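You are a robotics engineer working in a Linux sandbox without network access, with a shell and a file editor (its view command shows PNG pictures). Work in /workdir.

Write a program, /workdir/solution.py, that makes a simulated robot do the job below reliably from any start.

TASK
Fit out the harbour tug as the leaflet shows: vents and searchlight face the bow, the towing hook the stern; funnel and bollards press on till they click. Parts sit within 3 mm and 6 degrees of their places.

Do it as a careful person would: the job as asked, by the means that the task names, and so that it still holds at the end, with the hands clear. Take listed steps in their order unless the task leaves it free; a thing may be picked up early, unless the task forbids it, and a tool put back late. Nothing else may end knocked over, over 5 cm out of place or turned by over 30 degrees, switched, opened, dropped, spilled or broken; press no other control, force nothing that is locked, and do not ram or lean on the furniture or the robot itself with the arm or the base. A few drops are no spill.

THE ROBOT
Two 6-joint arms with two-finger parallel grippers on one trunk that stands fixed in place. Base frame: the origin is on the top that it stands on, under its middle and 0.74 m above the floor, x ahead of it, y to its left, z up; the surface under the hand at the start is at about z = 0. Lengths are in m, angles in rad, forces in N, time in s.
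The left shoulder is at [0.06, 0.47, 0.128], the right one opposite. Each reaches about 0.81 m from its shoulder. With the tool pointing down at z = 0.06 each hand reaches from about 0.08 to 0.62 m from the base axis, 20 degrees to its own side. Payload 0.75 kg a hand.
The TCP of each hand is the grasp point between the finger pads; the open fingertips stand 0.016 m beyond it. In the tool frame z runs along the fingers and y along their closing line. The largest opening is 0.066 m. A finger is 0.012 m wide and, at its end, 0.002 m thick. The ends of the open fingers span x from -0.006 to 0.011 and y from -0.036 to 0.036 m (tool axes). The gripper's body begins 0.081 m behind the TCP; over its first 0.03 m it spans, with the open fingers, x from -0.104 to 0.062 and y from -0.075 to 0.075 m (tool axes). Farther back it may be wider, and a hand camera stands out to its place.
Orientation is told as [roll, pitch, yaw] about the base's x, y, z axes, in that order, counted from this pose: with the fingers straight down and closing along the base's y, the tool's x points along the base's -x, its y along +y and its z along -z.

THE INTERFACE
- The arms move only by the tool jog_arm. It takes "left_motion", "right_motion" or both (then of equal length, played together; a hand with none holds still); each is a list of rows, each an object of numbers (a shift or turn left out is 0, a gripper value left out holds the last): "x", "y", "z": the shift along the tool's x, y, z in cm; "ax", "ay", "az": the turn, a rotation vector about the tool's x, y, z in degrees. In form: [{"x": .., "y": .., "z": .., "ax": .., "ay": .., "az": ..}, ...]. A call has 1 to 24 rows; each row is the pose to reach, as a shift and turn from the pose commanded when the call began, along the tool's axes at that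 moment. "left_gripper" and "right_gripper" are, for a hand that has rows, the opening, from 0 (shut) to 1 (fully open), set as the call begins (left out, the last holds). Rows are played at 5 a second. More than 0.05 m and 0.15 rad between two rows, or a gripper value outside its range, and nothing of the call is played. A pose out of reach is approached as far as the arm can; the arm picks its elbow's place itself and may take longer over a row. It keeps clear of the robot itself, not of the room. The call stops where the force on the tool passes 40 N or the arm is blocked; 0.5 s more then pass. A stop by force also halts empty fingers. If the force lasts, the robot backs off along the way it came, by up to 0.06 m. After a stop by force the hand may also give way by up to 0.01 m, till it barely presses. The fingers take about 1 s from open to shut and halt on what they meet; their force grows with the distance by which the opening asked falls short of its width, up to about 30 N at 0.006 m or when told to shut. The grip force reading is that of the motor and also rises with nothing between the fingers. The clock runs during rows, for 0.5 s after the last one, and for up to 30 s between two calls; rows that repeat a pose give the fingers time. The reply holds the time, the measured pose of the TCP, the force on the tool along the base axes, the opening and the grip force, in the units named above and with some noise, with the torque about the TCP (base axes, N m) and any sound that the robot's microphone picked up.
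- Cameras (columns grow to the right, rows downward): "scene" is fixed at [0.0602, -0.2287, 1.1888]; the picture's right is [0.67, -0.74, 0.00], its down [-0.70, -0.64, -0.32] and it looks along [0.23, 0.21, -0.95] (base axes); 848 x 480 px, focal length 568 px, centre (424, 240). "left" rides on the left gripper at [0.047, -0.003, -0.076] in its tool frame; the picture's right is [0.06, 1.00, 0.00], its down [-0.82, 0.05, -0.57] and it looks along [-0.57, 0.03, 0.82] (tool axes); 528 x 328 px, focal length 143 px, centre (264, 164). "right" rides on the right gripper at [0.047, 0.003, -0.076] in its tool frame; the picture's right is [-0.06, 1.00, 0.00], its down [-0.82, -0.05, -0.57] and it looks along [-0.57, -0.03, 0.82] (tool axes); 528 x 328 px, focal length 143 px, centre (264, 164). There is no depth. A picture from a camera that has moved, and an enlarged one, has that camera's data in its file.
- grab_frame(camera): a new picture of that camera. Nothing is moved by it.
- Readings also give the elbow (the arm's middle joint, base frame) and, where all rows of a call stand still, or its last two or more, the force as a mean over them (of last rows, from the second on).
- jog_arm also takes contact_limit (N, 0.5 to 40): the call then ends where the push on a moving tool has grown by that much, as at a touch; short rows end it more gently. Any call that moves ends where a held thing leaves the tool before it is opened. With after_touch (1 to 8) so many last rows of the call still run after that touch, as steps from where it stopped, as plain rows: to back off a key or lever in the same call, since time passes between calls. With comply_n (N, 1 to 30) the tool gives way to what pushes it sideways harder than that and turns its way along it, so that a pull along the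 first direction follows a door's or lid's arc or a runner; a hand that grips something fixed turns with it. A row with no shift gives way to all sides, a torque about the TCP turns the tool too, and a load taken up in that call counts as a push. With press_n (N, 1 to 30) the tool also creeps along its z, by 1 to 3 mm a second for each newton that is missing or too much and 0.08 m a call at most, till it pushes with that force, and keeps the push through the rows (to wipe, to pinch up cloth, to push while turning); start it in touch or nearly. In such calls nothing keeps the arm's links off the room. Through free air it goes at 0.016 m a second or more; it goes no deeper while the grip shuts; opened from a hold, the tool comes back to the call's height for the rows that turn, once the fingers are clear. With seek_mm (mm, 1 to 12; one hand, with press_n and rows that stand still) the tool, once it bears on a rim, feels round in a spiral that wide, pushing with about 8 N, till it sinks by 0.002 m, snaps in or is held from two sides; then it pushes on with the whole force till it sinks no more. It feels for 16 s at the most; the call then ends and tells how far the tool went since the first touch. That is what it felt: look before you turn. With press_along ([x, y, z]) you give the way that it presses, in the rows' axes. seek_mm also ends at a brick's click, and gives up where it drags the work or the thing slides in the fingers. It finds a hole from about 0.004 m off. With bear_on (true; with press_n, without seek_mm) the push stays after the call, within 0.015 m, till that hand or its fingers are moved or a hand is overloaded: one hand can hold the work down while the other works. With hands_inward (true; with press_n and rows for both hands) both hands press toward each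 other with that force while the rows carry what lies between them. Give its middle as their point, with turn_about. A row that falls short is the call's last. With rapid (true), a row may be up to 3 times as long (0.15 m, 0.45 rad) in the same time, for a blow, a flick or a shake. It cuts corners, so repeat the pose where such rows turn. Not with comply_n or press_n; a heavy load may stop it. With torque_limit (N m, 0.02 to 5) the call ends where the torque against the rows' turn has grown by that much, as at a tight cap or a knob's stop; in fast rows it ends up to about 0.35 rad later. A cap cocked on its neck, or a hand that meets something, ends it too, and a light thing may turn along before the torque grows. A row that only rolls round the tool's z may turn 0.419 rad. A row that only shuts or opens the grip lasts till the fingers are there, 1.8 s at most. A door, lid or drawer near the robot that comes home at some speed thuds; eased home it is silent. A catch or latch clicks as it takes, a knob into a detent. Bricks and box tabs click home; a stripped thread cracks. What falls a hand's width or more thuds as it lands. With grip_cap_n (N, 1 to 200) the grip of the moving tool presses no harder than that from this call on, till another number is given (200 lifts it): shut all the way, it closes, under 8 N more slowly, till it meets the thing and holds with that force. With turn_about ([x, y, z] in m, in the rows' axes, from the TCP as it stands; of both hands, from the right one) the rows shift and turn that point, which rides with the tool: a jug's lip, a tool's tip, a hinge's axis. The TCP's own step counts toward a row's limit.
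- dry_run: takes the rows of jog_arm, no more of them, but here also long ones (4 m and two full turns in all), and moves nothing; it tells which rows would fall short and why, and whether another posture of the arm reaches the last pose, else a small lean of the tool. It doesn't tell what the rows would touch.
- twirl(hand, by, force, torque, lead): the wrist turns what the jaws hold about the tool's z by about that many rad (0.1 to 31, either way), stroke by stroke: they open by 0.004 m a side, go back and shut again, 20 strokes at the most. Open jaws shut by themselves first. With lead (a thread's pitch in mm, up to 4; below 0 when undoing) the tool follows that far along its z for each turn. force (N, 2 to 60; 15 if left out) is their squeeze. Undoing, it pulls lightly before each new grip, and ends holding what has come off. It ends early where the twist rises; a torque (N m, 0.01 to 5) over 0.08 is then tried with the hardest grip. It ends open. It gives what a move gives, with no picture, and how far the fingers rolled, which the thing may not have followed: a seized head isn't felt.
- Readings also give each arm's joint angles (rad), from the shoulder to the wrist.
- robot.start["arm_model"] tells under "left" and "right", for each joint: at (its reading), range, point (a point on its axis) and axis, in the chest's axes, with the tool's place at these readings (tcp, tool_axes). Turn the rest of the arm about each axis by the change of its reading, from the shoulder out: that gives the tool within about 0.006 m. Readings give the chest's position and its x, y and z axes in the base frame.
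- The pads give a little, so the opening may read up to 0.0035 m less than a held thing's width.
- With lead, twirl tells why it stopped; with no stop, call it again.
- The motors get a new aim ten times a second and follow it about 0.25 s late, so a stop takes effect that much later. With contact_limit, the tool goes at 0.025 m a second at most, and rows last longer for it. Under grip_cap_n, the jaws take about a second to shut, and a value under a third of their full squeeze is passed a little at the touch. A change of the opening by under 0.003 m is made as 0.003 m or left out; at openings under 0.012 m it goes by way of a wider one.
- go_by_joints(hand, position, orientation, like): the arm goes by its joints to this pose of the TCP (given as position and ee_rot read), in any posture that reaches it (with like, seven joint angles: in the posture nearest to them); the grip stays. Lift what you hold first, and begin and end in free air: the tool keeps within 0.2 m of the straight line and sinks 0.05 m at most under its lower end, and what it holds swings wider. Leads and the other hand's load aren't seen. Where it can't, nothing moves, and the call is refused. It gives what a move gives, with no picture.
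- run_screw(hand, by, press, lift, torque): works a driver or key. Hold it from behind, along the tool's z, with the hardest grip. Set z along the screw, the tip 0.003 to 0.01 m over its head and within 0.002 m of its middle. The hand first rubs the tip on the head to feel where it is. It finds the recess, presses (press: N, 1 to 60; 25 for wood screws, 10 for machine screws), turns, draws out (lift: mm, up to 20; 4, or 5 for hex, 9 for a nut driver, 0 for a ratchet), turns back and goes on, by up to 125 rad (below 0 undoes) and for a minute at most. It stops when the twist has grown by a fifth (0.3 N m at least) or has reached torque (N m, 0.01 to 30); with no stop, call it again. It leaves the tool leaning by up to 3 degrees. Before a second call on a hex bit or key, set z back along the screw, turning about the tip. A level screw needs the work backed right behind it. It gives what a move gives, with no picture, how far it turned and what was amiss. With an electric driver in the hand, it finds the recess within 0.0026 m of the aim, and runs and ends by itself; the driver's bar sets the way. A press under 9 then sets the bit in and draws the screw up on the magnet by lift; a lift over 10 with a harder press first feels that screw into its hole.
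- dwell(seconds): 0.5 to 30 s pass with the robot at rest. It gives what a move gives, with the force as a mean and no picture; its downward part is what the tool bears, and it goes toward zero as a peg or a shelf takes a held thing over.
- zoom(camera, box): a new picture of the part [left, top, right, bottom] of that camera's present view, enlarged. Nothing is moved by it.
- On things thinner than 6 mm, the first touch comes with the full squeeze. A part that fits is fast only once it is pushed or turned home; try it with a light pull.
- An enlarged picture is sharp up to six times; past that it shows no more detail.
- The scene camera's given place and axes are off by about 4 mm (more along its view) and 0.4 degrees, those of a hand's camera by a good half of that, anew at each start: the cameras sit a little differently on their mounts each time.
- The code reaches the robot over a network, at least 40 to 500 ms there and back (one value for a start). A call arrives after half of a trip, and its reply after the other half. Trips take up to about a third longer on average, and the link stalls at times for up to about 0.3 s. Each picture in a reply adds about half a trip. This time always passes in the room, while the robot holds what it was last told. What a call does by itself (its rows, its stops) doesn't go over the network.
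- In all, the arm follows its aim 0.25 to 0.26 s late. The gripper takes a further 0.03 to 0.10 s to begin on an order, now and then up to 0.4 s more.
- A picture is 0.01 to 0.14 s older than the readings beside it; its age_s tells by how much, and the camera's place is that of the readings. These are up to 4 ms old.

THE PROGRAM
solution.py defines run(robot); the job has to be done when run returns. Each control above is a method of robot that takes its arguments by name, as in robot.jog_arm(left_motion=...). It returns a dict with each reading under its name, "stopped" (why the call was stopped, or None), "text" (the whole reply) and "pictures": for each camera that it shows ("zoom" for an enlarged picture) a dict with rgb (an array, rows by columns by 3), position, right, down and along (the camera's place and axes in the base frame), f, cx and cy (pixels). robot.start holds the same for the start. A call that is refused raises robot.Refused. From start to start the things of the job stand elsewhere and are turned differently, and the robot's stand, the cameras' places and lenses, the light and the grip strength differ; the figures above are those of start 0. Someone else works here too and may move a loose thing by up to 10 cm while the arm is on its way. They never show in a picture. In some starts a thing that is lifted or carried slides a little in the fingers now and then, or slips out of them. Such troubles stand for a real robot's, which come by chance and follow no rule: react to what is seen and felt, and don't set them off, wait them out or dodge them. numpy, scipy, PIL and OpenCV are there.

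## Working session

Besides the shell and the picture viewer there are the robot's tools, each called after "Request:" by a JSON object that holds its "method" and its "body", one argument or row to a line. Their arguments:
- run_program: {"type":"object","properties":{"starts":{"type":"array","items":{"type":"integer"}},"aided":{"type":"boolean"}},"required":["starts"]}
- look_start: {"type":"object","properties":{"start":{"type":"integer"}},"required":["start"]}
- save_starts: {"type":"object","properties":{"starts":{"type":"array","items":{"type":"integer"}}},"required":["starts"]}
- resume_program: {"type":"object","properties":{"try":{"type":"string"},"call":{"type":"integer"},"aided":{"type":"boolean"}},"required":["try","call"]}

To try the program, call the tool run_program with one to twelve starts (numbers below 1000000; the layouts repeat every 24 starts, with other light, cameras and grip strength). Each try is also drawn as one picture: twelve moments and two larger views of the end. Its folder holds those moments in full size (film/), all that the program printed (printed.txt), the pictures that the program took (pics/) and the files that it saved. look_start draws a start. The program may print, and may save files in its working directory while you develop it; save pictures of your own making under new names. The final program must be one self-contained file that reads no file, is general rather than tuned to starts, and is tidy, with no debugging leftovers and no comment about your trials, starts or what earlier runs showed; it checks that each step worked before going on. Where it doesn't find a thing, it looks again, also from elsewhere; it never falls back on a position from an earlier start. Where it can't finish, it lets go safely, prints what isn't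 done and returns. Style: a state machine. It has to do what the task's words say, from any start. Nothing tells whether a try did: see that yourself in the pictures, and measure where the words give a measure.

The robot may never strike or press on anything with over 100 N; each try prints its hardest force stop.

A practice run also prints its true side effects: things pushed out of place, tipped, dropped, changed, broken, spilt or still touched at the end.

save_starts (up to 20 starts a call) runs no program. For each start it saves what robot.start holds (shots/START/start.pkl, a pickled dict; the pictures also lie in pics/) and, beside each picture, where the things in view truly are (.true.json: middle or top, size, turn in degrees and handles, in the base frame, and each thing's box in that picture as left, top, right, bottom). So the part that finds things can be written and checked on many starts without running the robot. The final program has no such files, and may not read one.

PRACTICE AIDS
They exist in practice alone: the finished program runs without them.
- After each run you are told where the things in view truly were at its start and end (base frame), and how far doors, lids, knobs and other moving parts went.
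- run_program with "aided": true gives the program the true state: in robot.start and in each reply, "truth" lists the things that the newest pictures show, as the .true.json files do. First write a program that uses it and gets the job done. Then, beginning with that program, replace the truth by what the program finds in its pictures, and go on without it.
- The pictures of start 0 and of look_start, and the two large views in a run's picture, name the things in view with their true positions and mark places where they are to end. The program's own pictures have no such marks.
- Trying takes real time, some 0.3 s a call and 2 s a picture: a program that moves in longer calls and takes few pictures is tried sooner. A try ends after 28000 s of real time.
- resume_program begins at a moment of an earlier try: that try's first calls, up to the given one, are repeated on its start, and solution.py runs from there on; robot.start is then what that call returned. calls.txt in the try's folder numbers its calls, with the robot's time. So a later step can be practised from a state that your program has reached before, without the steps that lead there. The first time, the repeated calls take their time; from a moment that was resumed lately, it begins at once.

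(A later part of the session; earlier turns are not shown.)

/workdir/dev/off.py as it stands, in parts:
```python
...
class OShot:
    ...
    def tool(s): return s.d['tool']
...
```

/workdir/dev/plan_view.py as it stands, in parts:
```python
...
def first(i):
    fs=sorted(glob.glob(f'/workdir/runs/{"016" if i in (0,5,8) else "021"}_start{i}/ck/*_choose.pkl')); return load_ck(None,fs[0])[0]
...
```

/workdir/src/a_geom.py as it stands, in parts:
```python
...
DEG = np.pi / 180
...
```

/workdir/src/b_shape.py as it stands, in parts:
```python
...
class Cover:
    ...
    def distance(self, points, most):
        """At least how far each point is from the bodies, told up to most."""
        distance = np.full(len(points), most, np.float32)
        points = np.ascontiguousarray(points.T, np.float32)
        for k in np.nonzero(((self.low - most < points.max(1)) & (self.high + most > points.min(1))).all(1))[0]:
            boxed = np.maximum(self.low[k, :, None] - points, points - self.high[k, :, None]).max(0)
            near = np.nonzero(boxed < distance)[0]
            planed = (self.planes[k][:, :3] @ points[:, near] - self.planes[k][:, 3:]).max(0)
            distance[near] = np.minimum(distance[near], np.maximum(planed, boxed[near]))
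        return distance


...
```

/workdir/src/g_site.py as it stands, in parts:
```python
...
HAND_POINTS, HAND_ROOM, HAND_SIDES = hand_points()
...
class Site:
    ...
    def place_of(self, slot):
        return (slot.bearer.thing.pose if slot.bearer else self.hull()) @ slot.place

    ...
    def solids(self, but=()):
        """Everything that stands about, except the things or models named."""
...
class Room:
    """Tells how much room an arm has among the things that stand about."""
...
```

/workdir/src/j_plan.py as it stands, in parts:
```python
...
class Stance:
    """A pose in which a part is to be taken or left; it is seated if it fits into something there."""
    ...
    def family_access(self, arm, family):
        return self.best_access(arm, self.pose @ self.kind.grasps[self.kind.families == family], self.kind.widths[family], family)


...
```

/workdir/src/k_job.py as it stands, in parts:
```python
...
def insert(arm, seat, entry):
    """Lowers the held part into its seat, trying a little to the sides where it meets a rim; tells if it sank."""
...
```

```bash
cd /workdir && cat dev/log.py dev/ck.py dev/rE.py dev/rS.py dev/rG.py dev/off.py dev/lib.py dev/plan_view.py dev/show.py dev/j1.py dev/mk.sh; ls runs
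```

```text
# ---- development logging
import pickle,os,time,traceback
exec(open('/workdir/dev/ck.py').read())
np.set_printoptions(precision=1,suppress=True,linewidth=200)
LOGF=open('log.txt','w'); T0=time.time(); G={}; MOVES=[]
def log(*a): print(f"{G['rig'].reading['time'] if 'rig' in G else 0:6.1f}",*a,file=LOGF,flush=True)
def tw(A,B): return to_twist(inverse(A)@B)*np.r_[[1e3]*3,[1/DEG]*3]
def btw(A,B): return np.r_[(B[:3,3]-A[:3,3])*1e3,Rotation.from_matrix(B[:3,:3]@A[:3,:3].T).as_rotvec()/DEG]
def wrapf(name,after,holder=None):
    f=getattr(holder,name) if holder else globals()[name]
    def g(*a,**k):
        r=f(*a,**k); after(r,*a,**k); return r
    setattr(holder,name,g) if holder else globals().__setitem__(name,g)
def _shot(r,s,rig,camera,picture):
    G['n']=n=s.n=s.number; site=G['site']
    if not KEEP(G.get('state','')): return
    os.makedirs('d',exist_ok=True); d=dict(picture); d['rgb']=cv2.imencode('.jpg',picture['rgb'],[cv2.IMWRITE_JPEG_QUALITY,97])[1]
    d.update(cam=camera,est=s.pose(),tool=s.tool() if s.arm else None,opening=s.opening if s.arm else None,hull=site.hull() if site.hull_start is not None else None,leaflet=site.leaflet,
      arms=[(a.side,p) for a,p in s.postures.items()],doubt0=s.reach(np.eye(4))@rig.errors.cov@s.reach(np.eye(4)).T,state=G.get('state'),
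      things=[(t.kind.name,t.pose,t.cov,site.slots.index(t.slot) if t.slot else None,t.grip if t.holder else None,t is G['job'].thing) for t in site.things])
    pickle.dump(d,open(f"d/{n:03d}_{G.get('state')}.pkl",'wb'))
KEEP=lambda state:True
wrapf('__init__',_shot,Shot)
def _call(r,s,control,**k):
    G['calls']=G.get('calls',0)+1
    t=r.get('text','')
    if r.get('stopped'): log('   STOP',control,r['stopped'])
    for l in t.split('\n'):
        if l and not l.startswith(('time','left','right','chest','stop')) and control not in('zoom','grab_frame'): log('   TEXT',l)
wrapf('call',_call,Rig)
_follow=Arm.follow
def follow(s,path,pace=.04,push=None,*a,**k):
    q0,a0=s.told_joints(),s.motors.solve(s.aim)[0]; r=_follow(s,path,pace,push,*a,**k); P=np.atleast_2d(path)
    MOVES.append(dict(side=s.side,t=s.rig.reading['time'],q0=q0,a0=a0,path=P-s.rig.errors.of_joints(s,P),q=s.told_joints(),aim=s.motors.solve(s.aim)[0],push=push,pace=pace,stopped=r,state=G.get('state'),load=bool(s.load),force=s.rig.reading[s.side+'_force']))
    if G.get('state') in VERBOSE: log('      move',f"{np.linalg.norm(s.chain.pose(P[-1])[:3,3]-s.motors.pose(q0)[:3,3])*0:.0f}"[:0],btw(s.chain.pose(P[-1]),s.pose()),'push' if push is not None else '',s.rig.reading[s.side+'_force'] if push is not None else '')
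    return r
Arm.follow=follow; VERBOSE=('pick','fit','set_down','press')
def fs(f): return 'None' if f is None else f'sup{f.support:.2f} n{f.count} tint{f.tinted:.2f} sh{f.shown:.2f} s{f.score:.0f}'
def _confirm(f,s,kind,T,cov):
    if G.get('state') in ('verify','fit','approach') and (kind is G['job'].thing.kind or G['state']=='fit'): log(f'   #{s.shot.n} confirm',kind.name,fs(f),btw(T,f.pose))
wrapf('confirm',_confirm,Search)
_sg=study_grip
def study_grip(site,arm):
    g=arm.load.grip; f=_sg(site,arm); log(f"   #{G['n']} grip",fs(f),tw(PAD,arm.load.grip@inverse(g)@PAD),'w',round(arm.opening()*1e3,1)); return f
_lh=Site.learn_from_hull
def lh(s,shot):
    A=inverse(shot.pose())@s.hull(); r=_lh(s,shot)
    if r is None: log(f'   #{shot.n} hull not fitted')
    elif shot.arm:
        p=frame(shot.tool()[:3,3]); log(f'   #{shot.n} hull surprise',btw(p,r@inverse(shot.pose()@A)@p),'rest',btw(p,r@inverse(s.hull())@p))
    return r
Site.learn_from_hull=lh
wrapf('grasp',lambda r,arm,access,thing,width:log('   grasp',r,f'w {arm.opening()*1e3:.1f} of {width*1e3:.1f}',arm.rig.reading[arm.side+'_finger_force']))
wrapf('bear_down',lambda r,arm,target,force,*a,**k:log(f'   bear {force} left {r*1e3:.1f}'))
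wrapf('add',lambda r,s,t:log(f"   #{G['n']} found",t.kind.name,(t.middle()*1e3).round(),f'sh{t.shown:.2f}',t.sure),Site)
def acc(m,a): return f"{np.arccos(-a.tool[2,2])/DEG:.0f}d o{(a.opening-m.width)*1000:.0f} c{a.cost:.1f}{' side' if len(a.loaded)>1 else ''}" if a else '-'
def step(job,state):
    G['state']=state.__name__; m=job.move
    if state.__name__ in CHECK: save_ck(job,state.__name__,f"ck/{G.get('calls',0):04d}_{state.__name__}.pkl")
    log(state.__name__,f"@{G.get('calls',0)}",*([job.thing.kind.name,m.arm.side,f"w{m.width*1e3:.0f} [{acc(m,m.take)}|{acc(m,m.leave)}]",'seat' if m.target and m.target.seated else 'stage',(job.thing.middle()*1e3).round()] if state.__name__=='approach' else []))
    return state()
def finish(job):
    pickle.dump(MOVES,open('moves.pkl','wb')); print('fitted',sum(bool(s.thing) for s in job.site.slots),'time',job.rig.reading['time'],'real',round(time.time()-T0),'cpu',round(time.process_time()))
def begin(robot):
    if robot.start['time']>0.5:
        job,G['first'],G['calls']=load_ck(robot,open('/workdir/dev/resume.txt').read().strip())
    else:
        job=Job(robot); G['first']='wake'; os.makedirs('ck',exist_ok=True); pickle.dump(dict(robot.start),open('ck/start.pkl','wb'))
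    G.update(job=job,rig=job.rig,site=job.site); return job
CHECK=('choose','fit','carry','survey')
import pickle,os,types,shutil
def save_ck(job,state,f):
    kinds={id(s.kind):('kind',s.kind.name) for s in job.site.slots}; kinds.update({id(s.kind.model):('model',s.kind.name) for s in job.site.slots})
    kinds[id(job.rig.robot)]=('robot',''); kinds[id(job.site.standing)]=('standing','')
    class P(pickle.Pickler):
        def persistent_id(s,o):
            if isinstance(o,(type,types.FunctionType)) and globals().get(o.__name__) is o: return ('global',o.__name__)
            return kinds.get(id(o))
    os.makedirs(os.path.dirname(f),exist_ok=True); job.rig.reading.pop('pictures',None)
    P(open(f,'wb')).dump((job,state,G.get('calls',0)))
def load_ck(robot,f):
    start=pickle.load(open(os.path.dirname(f)+'/start.pkl','rb')); fake=types.SimpleNamespace(start=start); fresh=Job(fake)
    if robot is not None: os.makedirs('ck',exist_ok=True); shutil.copy(os.path.dirname(f)+'/start.pkl','ck/start.pkl')
    K={s.kind.name:s.kind for s in fresh.site.slots}
    class U(pickle.Unpickler):
        def persistent_load(s,p):
            a,n=p; return {'global':lambda:globals()[n],'kind':lambda:K[n],'model':lambda:K[n].model,'robot':lambda:robot or fake,'standing':lambda:fresh.site.standing}[a]()
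    job,state,calls=U(open(f,'rb')).load(); th=Thing(fresh.site.slots[0].kind,np.eye(4),None)
    for o,n in [(job,fresh),(job.site,fresh.site),(job.rig,fresh.rig),*zip(job.arms,fresh.arms),*zip(job.site.slots,fresh.site.slots)]+[(t,th) for t in job.site.things]:
        for k,v in vars(n).items():
            if not hasattr(o,k): setattr(o,k,v)
    if robot is not None: job.rig.reading.update({k:v for k,v in robot.start.items() if k!='pictures'})
    return job,state,calls
def run(robot):
    job=begin(robot); state=getattr(job,G['first']); n=0
    try:
        while state and n<220: state=step(job,state); n+=1
    except Exception: log(traceback.format_exc()); print(traceback.format_exc()[-300:])
    finish(job)
def run(robot):
    job=begin(robot); state=getattr(job,G['first']); n=0
    try:
        while state and n<220 and state.__name__!='choose': state=step(job,state); n+=1
    except Exception: log(traceback.format_exc()); print(traceback.format_exc()[-300:])
    save_ck(job,'choose',f"ck/{G['calls']:04d}_choose.pkl"); print(len(job.site.things),[k.name for k in job.site.missing()],[t.kind.name for t in job.site.things if not t.sure]); finish(job)
def run(robot):
    job=begin(robot); G['state']='x'; site,thing,arm=job.site,job.thing,job.move.arm; KEEP=lambda s:False
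    study_grip(site,arm); seat=study_seat(site,arm,job.slot)@job.turn; rng=np.random.default_rng(1); e=thing.kind.entry
    def at(): return btw(seat,arm.pose()@thing.grip)
    for k in range(36):
        tool=seat@inverse(thing.grip); off=rng.uniform(-2.4,2.4,2)*MM
        ease_to(arm,shifted(tool,np.r_[off,e+.003]),(1,1,1.5),2); a=at()
        bear_down(arm,shifted(tool,np.r_[off,e-.003]),1.5,.004); b=at(); f=arm.rig.reading[arm.side+'_force']
        bear_down(arm,shifted(tool,np.r_[off,.002]),1.5,.004); c=at()
        log('PECK',off*1e3,a[:3],b[:3],c[:3],f[2],arm.rig.reading[arm.side+'_force'][2])
        go(arm,shifted(arm.pose(),(e+.004-c[2]*MM)*UP))
        if k%4==3: study_grip(site,arm)
        if arm.opening()<.01: break
# offline stand-ins for Site / Shot from saved pictures
from refit import *
import time
SLOTS=kit_slots(); KINDS=list(dict.fromkeys(s.kind for s in SLOTS)); KIND={k.name:k for k in KINDS}
KIND['tug searchlight']=KIND['searchlight']; KIND['deck bollard']=KIND['bollard']
class FakeRobot:
    def __init__(s,st): s.start=st
RIG=Rig(FakeRobot(load('/workdir/shots/0/start.pkl')))
class OShot:
    def __init__(s,f):
        s.d=d=load(f) if isinstance(f,str) else f; s.name=f; s.number=RIG.shots=RIG.shots+1; s.camera=d['cam']; s.view=View(d); s.arm=RIG.arms.get(s.camera); s.opening=d['opening']
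        s.postures={RIG.arms[h]:p for h,p in d['arms']}
    def tool(s): return s.d['tool']
    def pose(s): return s.d['est']
    def doubt(s,T): A=adjoint(inverse(T)); return A@s.d['doubt0']@A.T+Shot.wobble(s,T)
def osite(d):
    site=Site(RIG); site.hull_start=d['hull']; site.leaflet=d['leaflet']; return site
G={}; exec(open('/workdir/dev/ck.py').read())
def ck(run,n=None):
    fs=sorted(glob.glob(f'/workdir/runs/{run}*/ck/[0-9]*.pkl')); f=fs[-1] if n is None else [f for f in fs if int(os.path.basename(f)[:4])==n][-1]
    return load_ck(None,f)[0]
import glob,pickle,os,sys
exec(''.join(open(f).read() for f in sorted(glob.glob('/workdir/src/[a-y]_*.py'))))
np.set_printoptions(precision=4,suppress=True,linewidth=170)
sys.path.insert(0,'/workdir/dev')
from sheet import sheet
def load(f):
    d=pickle.load(open(f,'rb'))
    if isinstance(d,dict) and 'rgb' in d and np.ndim(d['rgb'])<3: d['rgb']=cv2.imdecode(d['rgb'],1)
    return d
def overlay(view,items,S=2,step=4,crop=None):
    im=cv2.resize(view.rgb[...,::-1],None,fx=S,fy=S,interpolation=cv2.INTER_CUBIC).copy(); ats=[]
    for k,(m,T) in enumerate(items):
        tr=view.outline(m,T,step); ats.append(tr.at)
        for a,w in zip(tr.at,tr.weight):
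            p=(a+.5)*S-.5
            cv2.circle(im,(int(p[0]*16),int(p[1]*16)),10,[(0,255,0),(255,0,255),(255,255,0)][k%3] if w>=1 else (255,128,0),-1,cv2.LINE_AA,4)
    if crop and len(ats[0]):
        c=((ats[0].min(0)+ats[0].max(0))/2*S).astype(int); im=cv2.getRectSubPix(im,crop,(float(c[0]),float(c[1])))
    return im
from off import *
RUNS={0:('016_start0',),5:('016_start5',),8:('016_start8',)}
def first(i):
    fs=sorted(glob.glob(f'/workdir/runs/{"016" if i in (0,5,8) else "021"}_start{i}/ck/*_choose.pkl')); return load_ck(None,fs[0])[0]
def draw(site,S=600,mark=()):
    im=np.full((int(.8*S),int(1.0*S),3),235,np.uint8); px=lambda p:np.int32(np.c_[(.5-p[:,1])*S,(.72-p[:,0])*S])
    for s,T in site.solids(site.things):
        cv2.polylines(im,[cv2.convexHull(px(apply(T,s.corners)))],True,(150,150,150))
    for t in site.things:
        for s in t.model.solids: cv2.polylines(im,[cv2.convexHull(px(apply(t.pose,s.corners)))],True,(0,0,255) if t in mark else (90,0,0))
        cv2.putText(im,t.kind.name.split()[-1][:4],tuple(map(int,px(t.middle()[None])[0]+[6,-6])),0,.33,(0,110,0))
    return im
if __name__=='__main__':
    ims=[]
    for i in range(12):
        job=first(i); site=job.site; E=[]
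        for o in truth(i):
            if o['name'] not in KIND: continue
            k=KIND[o['name']]; T=true_pose(o,k.model); t=min([t for t in site.things if t.kind.name==k.name],key=lambda t:np.linalg.norm(t.middle()-o['centre']))
            d=(t.middle()-o['centre'])*1e3; a=min(gap(T,t.pose@e)[1] for e in k.equals)/DEG; E.append(d)
            if a>5 or np.linalg.norm(d)>9: print(i,k.name,d.round(1),round(a,1),t.sure)
        print(i,'hull',site.hull()[:2,3].round(3),'mean',np.mean(E,0).round(1),'sd',np.std(E,0).round(1))
        im=draw(site); cv2.putText(im,str(i),(5,20),0,.7,(0,0,0),2); ims.append(im)
    sheet(ims,'t1.png',3)
# show.py run n n n ... [-o]: pictures with overlay of believed things
from off import *
run=sys.argv[1]; ims=[]; W=int(os.environ.get('W',528))
for n in sys.argv[2:]:
    f=glob.glob(f'runs/{run}*/d/{int(n):03d}_*.pkl')[0]; d=load(f); v=View(d,d['est'])
    items=[(KIND[t[0]].model,t[1] if t[4] is None else d['tool']@t[4]) for t in d['things'] if t[5] and (t[4] is None or d['tool'] is not None)] if os.environ.get('O') else []
    im=overlay(v,items,1,6) if items else v.rgb[...,::-1].copy()
    cv2.putText(im,os.path.basename(f)[:-4],(3,14),0,.5,(0,255,255),1); ims.append(im)
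sheet(ims,'t1.png',min(len(ims),int(os.environ.get('C',3))),W)
from off import *
def scene(i):
    st=load(f'shots/{i}/start.pkl'); rig=Rig(FakeRobot(st)); site=Site(rig); sh=Shot(rig,'scene',st['pictures']['scene'])
    if not site.find_hull(sh): return None
    site.find_leaflet(sh); K={s.kind.name:s.kind for s in site.slots}; K['tug searchlight']=K['searchlight']; K['deck bollard']=K['bollard']
    site.things=[Thing(K[o['name']],true_pose(o,K[o['name']].model),None) for o in truth(i) if o['name'] in K]
    for t in site.things: t.pose[2,3]-=apply(t.pose,t.model.box)[:,2].min()
    return site
def tell(m):
    f=lambda a:f"{np.arccos(-a.tool[2,2])/DEG:.0f}d o{(a.opening-m.width)*1000:.0f} c{a.cost:.1f}{' side' if len(a.loaded)>1 else ''}"
    return f"{m.arm.side[0]} w{m.width*1000:.0f} [{f(m.take)}|{f(m.leave)}]"
if __name__=='__main__':
  for i in map(int,sys.argv[1:]):
    site=scene(i)
    if not site: continue
    out=[]; t0=time.time()
    for slot in site.slots:
        th=site.loose(slot.kind)
        if not th:
            slot.thing=Thing(slot.kind,site.place_of(slot),None); slot.thing.slot=slot; site.things.append(slot.thing); continue
        th=th[0]; s=slot.kind.name.split()[-1]+': '; t=time.time()
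        for k in range(3):
            m,c=plan(site,th,slot)
            if not m: s+='NONE '+str(th.middle().round(2)); break
            s+=tell(m)+' '; th.pose=m.target.pose
            if m.target.seated: break
        th.pose=site.place_of(slot); th.slot=slot; slot.thing=th
        if not m or m.cost>4.5 or c>9 or "side" in s: out.append(s+f'{time.time()-t:.1f}s')
    print(i,f'{time.time()-t0:.0f}s','\n   '.join(out))
#!/bin/bash
# usage: mk.sh script.py  -> solution.py = src + script
cd /workdir; cat src/[a-y]_*.py "$@" > solution.py
002_start0
003_start0
004_start7
005_start11
006_start7
007_start0
008_start1
008_start3
009_start1
010_start1
010_start5
010_start6
010_start8
011_start5
012_start10
012_start2
012_start4
012_start5
013_start6
014_start0
014_start5
014_start8
015_start8
016_start0
016_start5
016_start8
017_start8
018_start8
019_start8
020_start8
021_start1
021_start10
021_start11
021_start2
021_start3
021_start4
021_start6
021_start7
021_start9
```

View /workdir/t1.png

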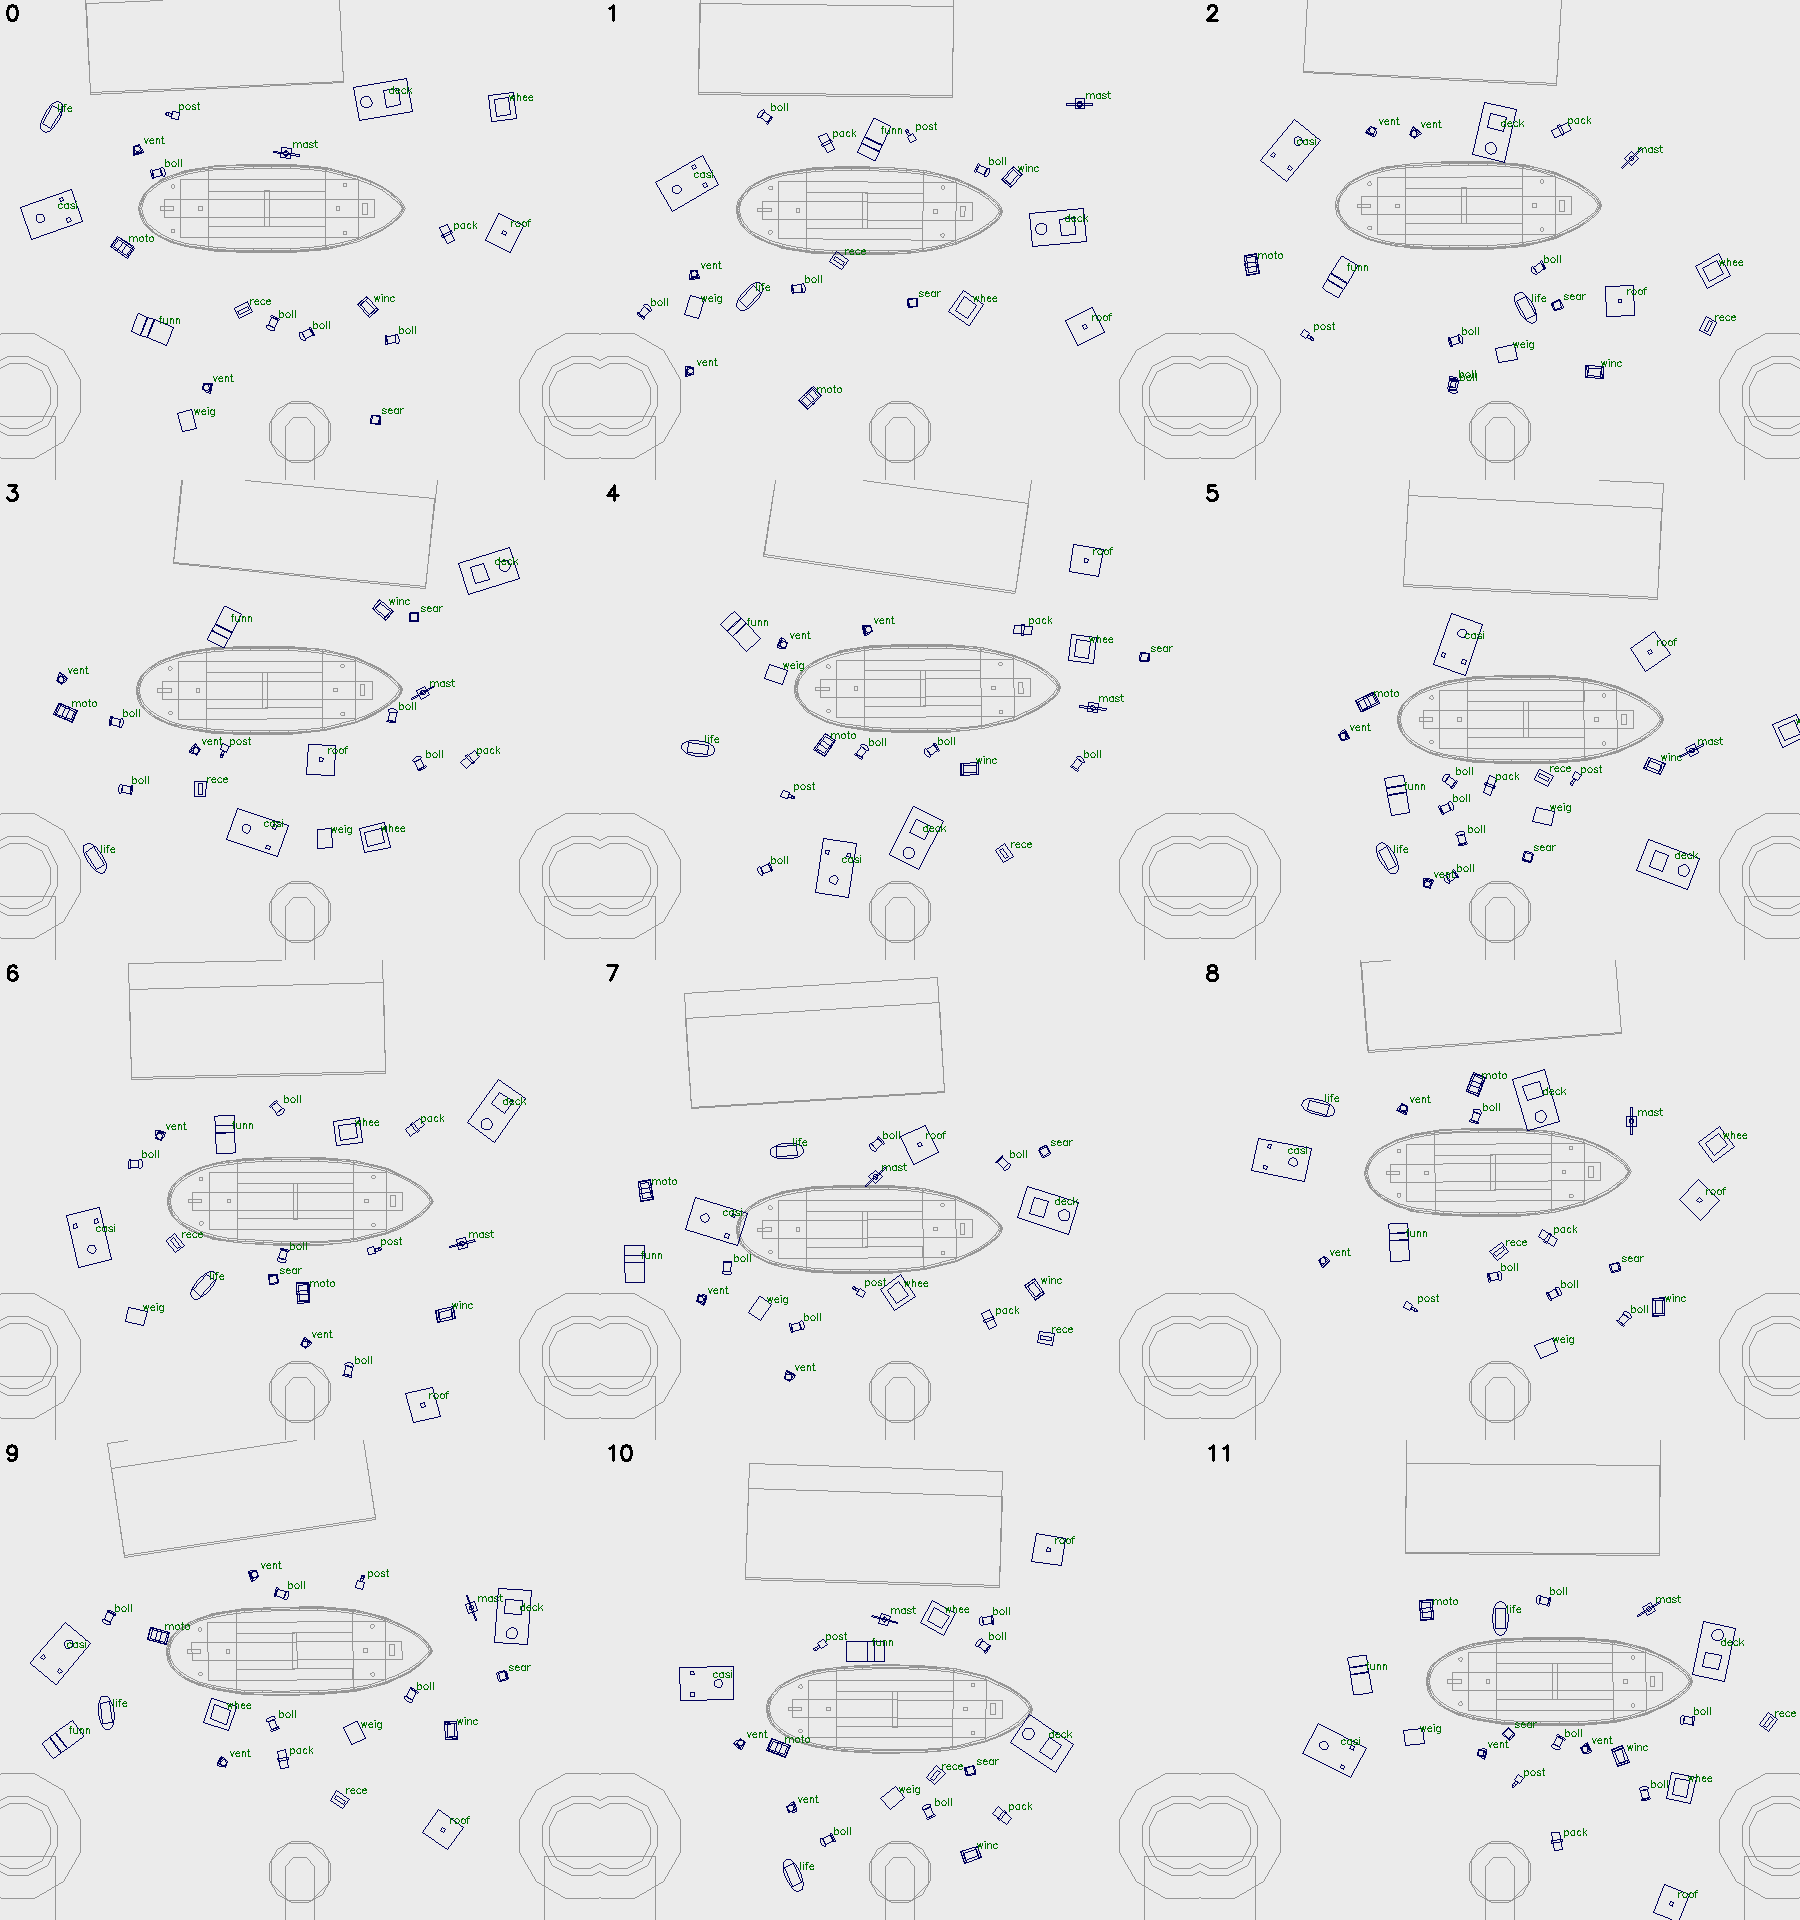

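View /workdir/start0/pics/000_scene.png

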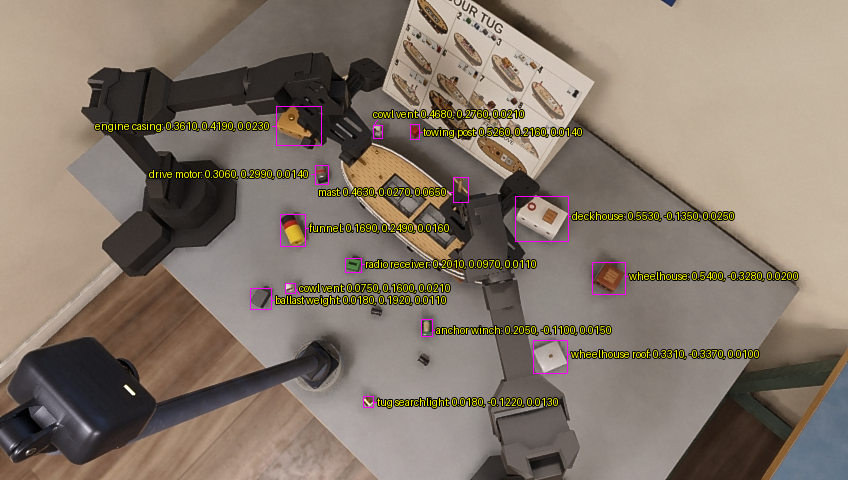

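```bash
cd /workdir && cat dev/refit.py dev/common.py dev/sheet.py | head -80; python3 - <<'E'
import sys; sys.path.insert(0,'dev')
from off import *
print(len(HAND_POINTS),[(k.name,len(k.grasps),len(set(k.families)),len(k.rests),len(k.model.points)) for k in KINDS])
E
```

```text
from lib import *
from bundle import bundle, show
import inspect
exec(open('dev/kinds0.py').read())
def dview(f,extra=()):
    d=load(f); B=HULL.placed(d['hull'])+standing_things()+list(extra)
    if d['leaflet'] is not None: B+=LEAFLET.placed(d['leaflet'])
    if d['tool'] is not None: B+=[(s,d['tool']) for s in finger_solids(d['opening'])]
    v=View(d,d['est'],B); v.d=d; v.name=f; return v
def flat(T,xy,z,tilt,yaw):
    A=adjoint(frame((0,0,0),T[:3,:3].T)); return A@spread([xy,xy,z],[tilt,tilt,yaw])@A.T
def params(name): return {k:float(v.default) for k,v in inspect.signature(BUILD[name]).parameters.items()}
def gather(name):
    m=MODELS[name]; obs=[]
    for f in sorted(glob.glob('runs/012_*/d/p*.pkl')):
        o=load(f)['thing']
        if o['name']!=name: continue
        st=int(f.split('start')[1].split('/')[0]); v=dview(f,[x for t in truth(st) if t['name'] in MODELS and np.linalg.norm(np.subtract(t['centre'],o['centre']))>.005 for x in MODELS[t['name']].placed(true_pose(t,MODELS[t['name']]))])
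        Ts=[true_pose(o,m,k) for k in (np.arange(0,2,1/6) if name=='deck bollard' else (0,.5,1,1.5) if o['tilt']>45 else (0,))]
        fits=[(locate(m,v,T,flat(T,3,.7,.3,8 if name=='deck bollard' else 1.5),3,1500),T) for T in Ts]
        r,T=max(fits,key=lambda x:x[0].support)
        if r.support>.3 and r.count>40: obs.append(dict(views=[v],T=r.pose,prior=T,cov=flat(T,3,.7,.3,8 if name=='deck bollard' else 1.5),min=.3))
    return obs
if __name__=='__main__':
    ims=[]
    for name in BUILD:
        if sys.argv[1:] and not any(a in name for a in sys.argv[1:]): continue
        p=params(name); b=lambda q:BUILD[name](**q); obs=gather(name)
        for reach in (7,4,3): p,sd=bundle(b,p,list(p),obs,2,reach,verbose=False,psig={k:1. for k in p})
        print(name,len(obs),np.round(np.percentile([o['sup'] for o in obs],[10,50]),2),', '.join(f'{k}={v:.1f}' for k,v in p.items()))
        obs.sort(key=lambda o:-o['views'][0].pose[2,2]); m=b(p)
        ims+=[overlay(o['views'][0],[(m,o['T'])],1,5,(300,300)) for o in obs[:int(os.environ.get('N',2))]]
    sheet(ims,'t1.png',6 if len(ims)<25 else 8,None if len(ims)<25 else 240)
import pickle,os,time
exec(open('/workdir/dev/kinds0.py').read())
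_init=Shot.__init__
def _i(s,rig,camera,picture): _init(s,rig,camera,picture); s.picture=picture
Shot.__init__=_i
def save(site,shot,name,**extra):
    os.makedirs('d',exist_ok=True); rig=site.rig
    d=dict(shot.picture,cam=shot.camera,est=shot.pose(),tool=shot.tool() if shot.arm else None,opening=shot.opening if shot.arm else None,hull=site.hull() if site.hull_start is not None else None,leaflet=site.leaflet,
      arms=[(a.side,p) for a,p in shot.postures.items()],doubt0=shot.doubt(np.eye(4)),**extra)
    pickle.dump(d,open(f'd/{name}.pkl','wb'))
def begin(robot):
    np.set_printoptions(precision=1,suppress=True,linewidth=170)
    rig=Rig(robot); site=Site(rig)
    for a in rig.arms.values(): a.take_up()
    for a in rig.arms.values(): park(site,a)
    sh=rig.shoot('scene'); assert site.find_hull(sh); site.find_leaflet(sh)
    site.learn_from_hull(rig.shoot('scene',apply(site.hull(),HULL.box),.03))
    for a in rig.arms.values(): calibrate(site,a); park(site,a)
    return rig,site
import sys,glob,cv2,numpy as np,os
def sheet(files,out,cols=4,w=None,crop=None):
    ims=[]
    for f in files:
        im=cv2.imread(f) if isinstance(f,str) else f
        if crop: im=im[crop[1]:crop[3],crop[0]:crop[2]]
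        if w: im=cv2.resize(im,(w,int(im.shape[0]*w/im.shape[1])),interpolation=cv2.INTER_AREA if w<im.shape[1] else cv2.INTER_CUBIC)
        im=im.copy()
        if isinstance(f,str): cv2.putText(im,os.path.basename(f)[:-4],(3,12),0,0.42,(0,255,255),1)
        ims.append(im)
    H=max(i.shape[0] for i in ims);W=max(i.shape[1] for i in ims)
    M=np.zeros((H*((len(ims)+cols-1)//cols),W*cols,3),np.uint8)
    for k,i in enumerate(ims): M[k//cols*H:k//cols*H+i.shape[0],k%cols*W:k%cols*W+i.shape[1]]=i
    cv2.imwrite(out,M)
if __name__=='__main__':
    sheet(sys.argv[4:],sys.argv[1],int(sys.argv[2]),int(sys.argv[3]) or None)
1480 [('drive motor', 384, 192, 4, 782), ('ballast weight', 864, 432, 4, 804), ('battery pack', 864, 432, 4, 598), ('radio receiver', 480, 240, 4, 773), ('engine casing', 2400, 2400, 6, 876), ('deckhouse', 1536, 1536, 6, 953), ('bollard', 1152, 48, 4, 386), ('anchor winch', 480, 240, 3, 703), ('lifeboat', 288, 144, 5, 934), ('towing post', 384, 384, 6, 374), ('funnel', 2304, 96, 3, 1109), ('cowl vent', 1344, 1344, 5, 637), ('wheelhouse', 1344, 672, 4, 702), ('wheelhouse roof', 1152, 576, 5, 353), ('searchlight', 384, 384, 6, 534), ('mast', 3648, 1824, 3, 299)]
```

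```bash
cd /workdir && python3 - <<'E'
p='/workdir/src/b_shape.py'; s=open(p).read()
s=s.replace('''        for k in np.nonzero(((self.low - most < points.max(1)) & (self.high + most > points.min(1))).all(1))[0]:
''','''        low, high = points.min(1, initial=np.inf), points.max(1, initial=-np.inf)
        for k in np.nonzero(((self.low - most < high) & (self.high + most > low)).all(1))[0]:
''')
open(p,'w').write(s)
E
export OMP_NUM_THREADS=1 OPENBLAS_NUM_THREADS=1; (timeout 550 python3 dev/j4.py 0 1 2 3 4 5 > /tmp/a.txt 2>&1 & timeout 550 python3 dev/j4.py 6 7 8 9 10 11 > /tmp/b.txt 2>&1; wait); cat /tmp/a.txt /tmp/b.txt | cut -c1-200
```

```text
0
   FORESTALL bollard vent l w13 [0d o14 c0.3|0d o14 c0.7] stage[0.49 0.32] 2s
   FORESTALL bollard vent l w9 [8d o17 c0.1|8d o17 c0.1] stage[0.49 0.31] 1s
   FORESTALL bollard vent l w9 [8d o17 c0.1|8d o17 c0.1] stage[0.48 0.32] 1s
   FORESTALL bollard vent l w9 [8d o17 c0.1|8d o17 c0.1] stage[0.49 0.31] 1s
   FORESTALL bollard vent l w9 [8d o17 c0.1|8d o17 c0.1] stage[0.48 0.32] 1s
   FORESTALL bollard vent l w9 [8d o17 c0.1|8d o17 c0.1] stage[0.49 0.31] 1s
   FORESTALL bollard vent l w9 [8d o17 c0.1|8d o17 c0.1] stage[0.48 0.32] 1s
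   FORESTALL bollard vent l w9 [8d o17 c0.1|8d o17 c0.1] stage[0.49 0.31] 1s
   FORESTALL bollard vent l w9 [8d o17 c0.1|8d o17 c0.1] stage[0.48 0.32] 1s
   FORESTALL bollard vent l w9 [8d o17 c0.1|8d o17 c0.1] stage[0.49 0.31] 1s
   FORESTALL bollard vent l w9 [8d o17 c0.1|8d o17 c0.1] stage[0.48 0.32] 1s
   FORESTALL bollard vent l w9 [8d o17 c0.1|8d o17 c0.1] stage[0.49 0.31] 2s
   FORESTALL bollard vent l w9 [8d o17 c0.1|8d o17 c0.1] stage[0.48 0.32] 1s
   FORESTALL bollard vent l w9 [8d o17 c0.1|8d o17 c0.1] stage[0.49 0.31] 1s
   FORESTALL bollard vent l w9 [8d o17 c0.1|8d o17 c0.1] stage[0.48 0.32] 1s
   FORESTALL bollard vent l w9 [8d o17 c0.1|8d o17 c0.1] stage[0.49 0.31] 1s
   FORESTALL bollard vent l w9 [8d o17 c0.1|8d o17 c0.1] stage[0.48 0.32] 1s
   FORESTALL bollard vent l w9 [8d o17 c0.1|8d o17 c0.1] stage[0.49 0.31] 1s
   FORESTALL bollard vent l w9 [8d o17 c0.1|8d o17 c0.1] stage[0.48 0.32] 1s
   FORESTALL bollard vent l w9 [8d o17 c0.1|8d o17 c0.1] stage[0.49 0.31] 1s
   FORESTALL bollard vent l w9 [8d o17 c0.1|8d o17 c0.1] stage[0.48 0.32] 1s
   FORESTALL bollard vent l w9 [8d o17 c0.1|8d o17 c0.1] stage[0.49 0.31] 2s
   FORESTALL bollard vent l w9 [8d o17 c0.1|8d o17 c0.1] stage[0.48 0.32] 1s
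   FORESTALL bollard vent l w9 [8d o17 c0.1|8d o17 c0.1] stage[0.49 0.31] 1s
   FORESTALL bollard vent l w9 [8d o17 c0.1|8d o17 c0.1] stage[0.48 0.32] 1s
   FORESTALL bollard vent l w9 [8d o17 c0.1|8d o17 c0.1] stage[0.49 0.31] 1s
   FORESTALL bollard vent l w9 [8d o17 c0.1|8d o17 c0.1] stage[0.48 0.32] 1s
   FORESTALL bollard vent l w9 [8d o17 c0.1|8d o17 c0.1] stage[0.49 0.31] 1s
   FORESTALL bollard vent l w9 [8d o17 c0.1|8d o17 c0.1] stage[0.48 0.32] 1s
   FORESTALL bollard vent l w9 [8d o17 c0.1|8d o17 c0.1] stage[0.49 0.31] 1s
   FORESTALL bollard vent l w9 [8d o17 c0.1|8d o17 c0.1] stage[0.48 0.32] 1s
   FORESTALL bollard vent l w9 [8d o17 c0.1|8d o17 c0.1] stage[0.49 0.31] 1s
   FORESTALL bollard vent l w9 [8d o17 c0.1|8d o17 c0.1] stage[0.48 0.32] 1s
   FORESTALL bollard vent l w9 [8d o17 c0.1|8d o17 c0.1] stage[0.49 0.31] 1s
   FORESTALL bollard vent l w9 [8d o17 c0.1|8d o17 c0.1] stage[0.48 0.32] 1s
   FORESTALL bollard vent l w9 [8d o17 c0.1|8d o17 c0.1] stage[0.49 0.31] 1s
   FORESTALL bollard vent l w9 [8d o17 c0.1|8d o17 c0.1] stage[0.48 0.32] 1s
   FORESTALL bollard vent l w9 [8d o17 c0.1|8d o17 c0.1] stage[0.49 0.31] 1s
   FORESTALL bollard vent l w9 [8d o17 c0.1|8d o17 c0.1] stage[0.48 0.32] 1s
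   FORESTALL bollard vent l w9 [8d o17 c0.1|8d o17 c0.1] stage[0.49 0.31] 1s
   FORESTALL bollard vent l w9 [8d o17 c0.1|8d o17 c0.1] stage[0.48 0.32] 1s
   FORESTALL bollard vent l w9 [8d o17 c0.1|8d o17 c0.1] stage[0.49 0.31] 1s
   FORESTALL bollard vent l w9 [8d o17 c0.1|8d o17 c0.1] stage[0.48 0.32] 1s
   FORESTALL bollard vent l w9 [8d o17 c0.1|8d o17 c0.1] stage[0.49 0.31] 1s
   FORESTALL bollard vent l w9 [8d o17 c0.1|8d o17 c0.1] stage[0.48 0.32] 1s
   FORESTALL bollard vent l w9 [8d o17 c0.1|8d o17 c0.1] stage[0.49 0.31] 1s
   62 s
1
    receiver r w22 [37d o24 c8.3 side skew30|30d o14 c0.9] seat 3s
    bollard l w12 [38d o15 c3.5|53d o15 c3.7] seat 9s
  STUCK 4 [('bollard', array([0.239, 0.169, 0.005])), ('bollard', array([0.525, 0.225, 0.006])), ('bollard', array([ 0.436, -0.138,  0.007]))]
   18 s
2
    casing l w58 [0d o8 c0.0|0d o8 c0.0] seat 21s
    deckhouse l w58 [18d o8 c4.7 side skew11|15d o8 c0.3] seat 0s
    bollard r w12 [37d o15 c3.4|52d o10 c3.5] seat 17s
  STUCK 4 [('bollard', array([0.076, 0.077, 0.007])), ('bollard', array([ 0.273, -0.063,  0.008])), ('bollard', array([0.08 , 0.079, 0.008]))]
   62 s
3
    bollard l w12 [38d o15 c4.1|52d o15 c2.7] seat 10s
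  STUCK 4 [('bollard', array([0.316, 0.306, 0.008])), ('bollard', array([ 0.248, -0.199,  0.006])), ('bollard', array([ 0.327, -0.154,  0.007]))]
   17 s
4
    bollard l w12 [38d o15 c4.0|52d o15 c2.7] seat 11s
    bollard r w12 [47d o20 c5.7 skew20|45d o10 c3.1] seat 8s
  STUCK 4 [('bollard', array([ 0.248, -0.297,  0.007])), ('bollard', array([0.268, 0.063, 0.008]))]
   25 s
5
    + radio receiver
    bollard r w12 [33d o11 c3.9|60d o7 c4.7] seat 7s
  STUCK 4 [('bollard', array([0.218, 0.084, 0.01 ])), ('bollard', array([0.058, 0.082, 0.011]))]
   12 s
6
    + radio receiver
    bollard r w12 [37d o15 c3.6|52d o10 c3.5] seat 7s
  STUCK 4 [('bollard', array([0.38 , 0.274, 0.007])), ('bollard', array([0.472, 0.038, 0.007]))]
   14 s
7
    bollard l w12 [30d o15 c3.4|60d o15 c4.2] seat 9s
  STUCK 4 [('bollard', array([ 0.381, -0.173,  0.008])), ('bollard', array([0.109, 0.171, 0.006])), ('bollard', array([0.413, 0.039, 0.008]))]
   17 s
8
    bollard r w12 [38d o15 c2.6|53d o10 c4.2] seat 5s
    bollard l w12 [30d o16 c5.3 side|60d o15 c4.5] seat 2s
  STUCK 4 [('bollard', array([0.46 , 0.04 , 0.008]))]
   15 s
9
    bollard r w12 [37d o15 c3.3|52d o10 c3.5] seat 10s
  STUCK 4 [('bollard', array([0.423, 0.319, 0.008])), ('bollard', array([0.463, 0.03 , 0.007])), ('bollard', array([0.247, 0.046, 0.006]))]
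   16 s
10
   FORESTALL funnel mast l w7 [7d o14 c0.1|8d o14 c0.1] stage[0.14 0.03] 4s
    bollard l w12 [45d o15 c3.8|45d o15 c2.0] seat 0s
  STUCK 4 [('bollard', array([ 0.101, -0.047,  0.007])), ('bollard', array([ 0.419, -0.144,  0.007])), ('bollard', array([ 0.377, -0.138,  0.007]))]
   14 s
11
    bollard r w12 [30d o15 c2.9|60d o7 c4.7] seat 6s
    bollard l w12 [37d o15 c4.7|53d o15 c3.6] seat 3s
  STUCK 4 [('bollard', array([ 0.253, -0.312,  0.008]))]
   12 s
```

```bash
cd /workdir && cat > dev/j5.py <<'E'
from j4 import *
i=int(sys.argv[1]); site=first(i).site; arms=list(site.rig.arms.values())
for slot in site.slots:
    room=Room(site.solids(site.things,slot)); st=Stance(room,slot.kind,site.place_of(slot),True); out=[]
    for arm in arms:
        b=st.family_bounds(arm); L=[]
        for f in np.argsort(b)[:min(np.isfinite(b).sum(),24 if slot.kind.clicks else 4)]:
            a=st.family_access(arm,f); 
            if a: L.append(f"{np.arccos(-a.tool[2,2])/DEG*np.sign(a.tool[2,0]):.0f}:{a.cost:.1f}")
        out.append(arm.side[0]+' '+' '.join(L))
    print(slot.kind.name,(slot.place[:2,3]*1e3).round(),' | '.join(out))
E
python3 dev/j5.py 1; python3 dev/j5.py 7 | sed -n 7,10p
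```

```text
drive motor [-72.   0.] l -0:1.0 -0:0.0 -0:0.0 0:0.0 | r 37:1.2 37:1.2 -37:1.2 -37:1.7
ballast weight [-30.   0.] l 0:0.3 -0:0.0 -0:0.3 -0:0.0 | r 22:1.8 22:1.0 30:1.3 30:1.2
battery pack [30.  0.] l 0:0.0 -0:0.0 -0:0.0 -0:0.0 | r 15:0.3 15:0.3 15:0.3 15:0.3
radio receiver [72.  0.] l 8:0.1 8:0.2 15:0.3 -15:0.3 | r -0:0.0 -0:0.0 -7:0.2 -7:0.1
engine casing [-50.   0.] l 0:0.0 0:0.0 -0:0.0 0:0.0 | r 22:0.6 22:0.8 30:0.9
deckhouse [50.  0.] l 0:0.0 0:0.0 0:0.0 -0:0.0 | r -0:0.0 0:0.0 0:0.0 -0:0.0
bollard [-157.   37.] l -0:0.0 -8:0.1 7:0.3 15:0.5 -15:0.4 -22:0.8 22:0.8 30:1.2 -30:1.2 37:1.5 -37:1.5 -45:2.0 45:2.0 53:2.7 -53:4.2 -60:6.0 60:4.7 | r 
bollard [-157.  -37.] l 0:0.2 7:0.1 -8:0.3 15:0.4 -15:0.5 22:0.8 -23:1.0 30:1.0 -30:1.3 37:2.9 -38:2.0 45:3.2 -45:3.1 -53:3.7 53:4.8 -60:5.4 60:6.3 | r 
bollard [130.  40.] l -30:2.1 30:3.1 -38:4.1 | r -0:0.1 -7:0.2 8:0.3 15:0.4 -15:0.4 -23:0.8 23:0.9 30:1.6 -30:1.7 -38:2.6 38:2.6 45:3.1 -45:3.1 53:3.5 60:4.7
bollard [130. -40.] l -23:3.0 23:2.9 -30:2.8 30:2.7 15:3.8 -38:4.1 | r 0:0.1 -7:0.2 7:0.4 -15:0.6 15:0.4 -22:0.8 22:0.9 -30:2.3 30:2.3 37:2.6 -37:2.6 45:3.3 -45:3.3 52:4.3
anchor winch [163.   0.] l -38:1.3 | r -0:0.0 -7:0.1 7:0.1 15:0.3
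lifeboat [-167.    0.] l -0:0.0 -7:0.1 7:0.1 15:0.3 | r 
towing post [-111.    0.] l 0:0.0 -0:0.0 0:0.0 -7:0.1 | r 
funnel [20.  0.] l 0:0.0 0:0.0 7:0.1 -7:0.1 -7:0.1 7:0.1 15:0.3 15:0.3 -15:0.3 -15:0.3 -22:0.5 -22:0.5 22:0.5 22:0.5 30:0.9 30:0.9 -30:0.9 -30:0.9 37:1.2 37:1.2 -37:1.2 -37:1.2 45:1.7 45:1.7 | r -30:0.9 37:1.2 37:1.2 -37:1.2 -37:1.2 30:1.3 30:1.4 45:1.7 45:1.7 -45:1.7 -45:1.7 52:2.3 52:2.2 -52:2.2 -52:2.2 60:2.8 -60:2.8 -60:2.8 60:2.8 -67:3.5 67:3.5 67:3.5 -67:3.5
cowl vent [-24.  18.] l  | r 
cowl vent [-24. -18.] l  | r 
wheelhouse [16.  0.] l 8:0.2 15:0.3 15:0.3 | r 7:0.1 7:0.1 7:0.1 -7:0.1
wheelhouse roof [0. 0.] l 15:0.3 15:0.3 -15:0.3 -23:0.5 | r 7:0.1 -7:0.2 15:0.3 15:0.3
searchlight [0. 0.] l -23:0.5 23:0.5 30:0.9 30:0.9 | r 15:0.3 -22:0.5 22:0.5 23:0.5
mast [118.   0.] l 30:1.0 -30:1.5 -30:1.0 | r 
bollard [-157.   37.] l 0:0.0 -7:0.1 7:0.2 15:0.4 -15:0.4 -22:0.8 22:0.8 30:1.2 -30:1.2 37:1.5 -37:1.5 -45:2.0 45:2.0 52:2.7 -53:3.8 -60:4.2 60:4.2 | r 
bollard [-157.  -37.] l -0:0.2 -7:0.1 7:0.1 15:0.4 -15:0.4 22:0.8 -22:0.6 30:1.1 -30:1.0 37:1.5 -37:1.5 45:2.1 -45:2.1 -53:3.7 53:2.7 -60:5.3 60:5.5 | r -45:5.0
bollard [130.  40.] l 15:0.5 -15:1.5 -23:0.7 23:1.7 -30:2.1 30:2.0 37:3.3 -37:2.7 -45:3.8 | r -0:0.1 -7:0.2 7:0.3 15:0.4 -15:0.4 -22:0.8 22:0.9 -30:1.7 30:1.6 -37:2.6 37:2.6 45:3.1 -45:3.1 52:3.5 60:4.8
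bollard [130. -40.] l -8:3.1 15:1.4 -15:1.7 8:2.1 -23:1.2 23:1.8 -30:2.1 30:2.7 -38:4.1 | r -0:0.1 -7:0.1 8:0.4 15:0.4 -15:0.5 -23:0.8 23:0.9 -30:1.6 30:1.9 37:2.6 -38:2.6 45:3.1 -45:3.1 52:3.5
```

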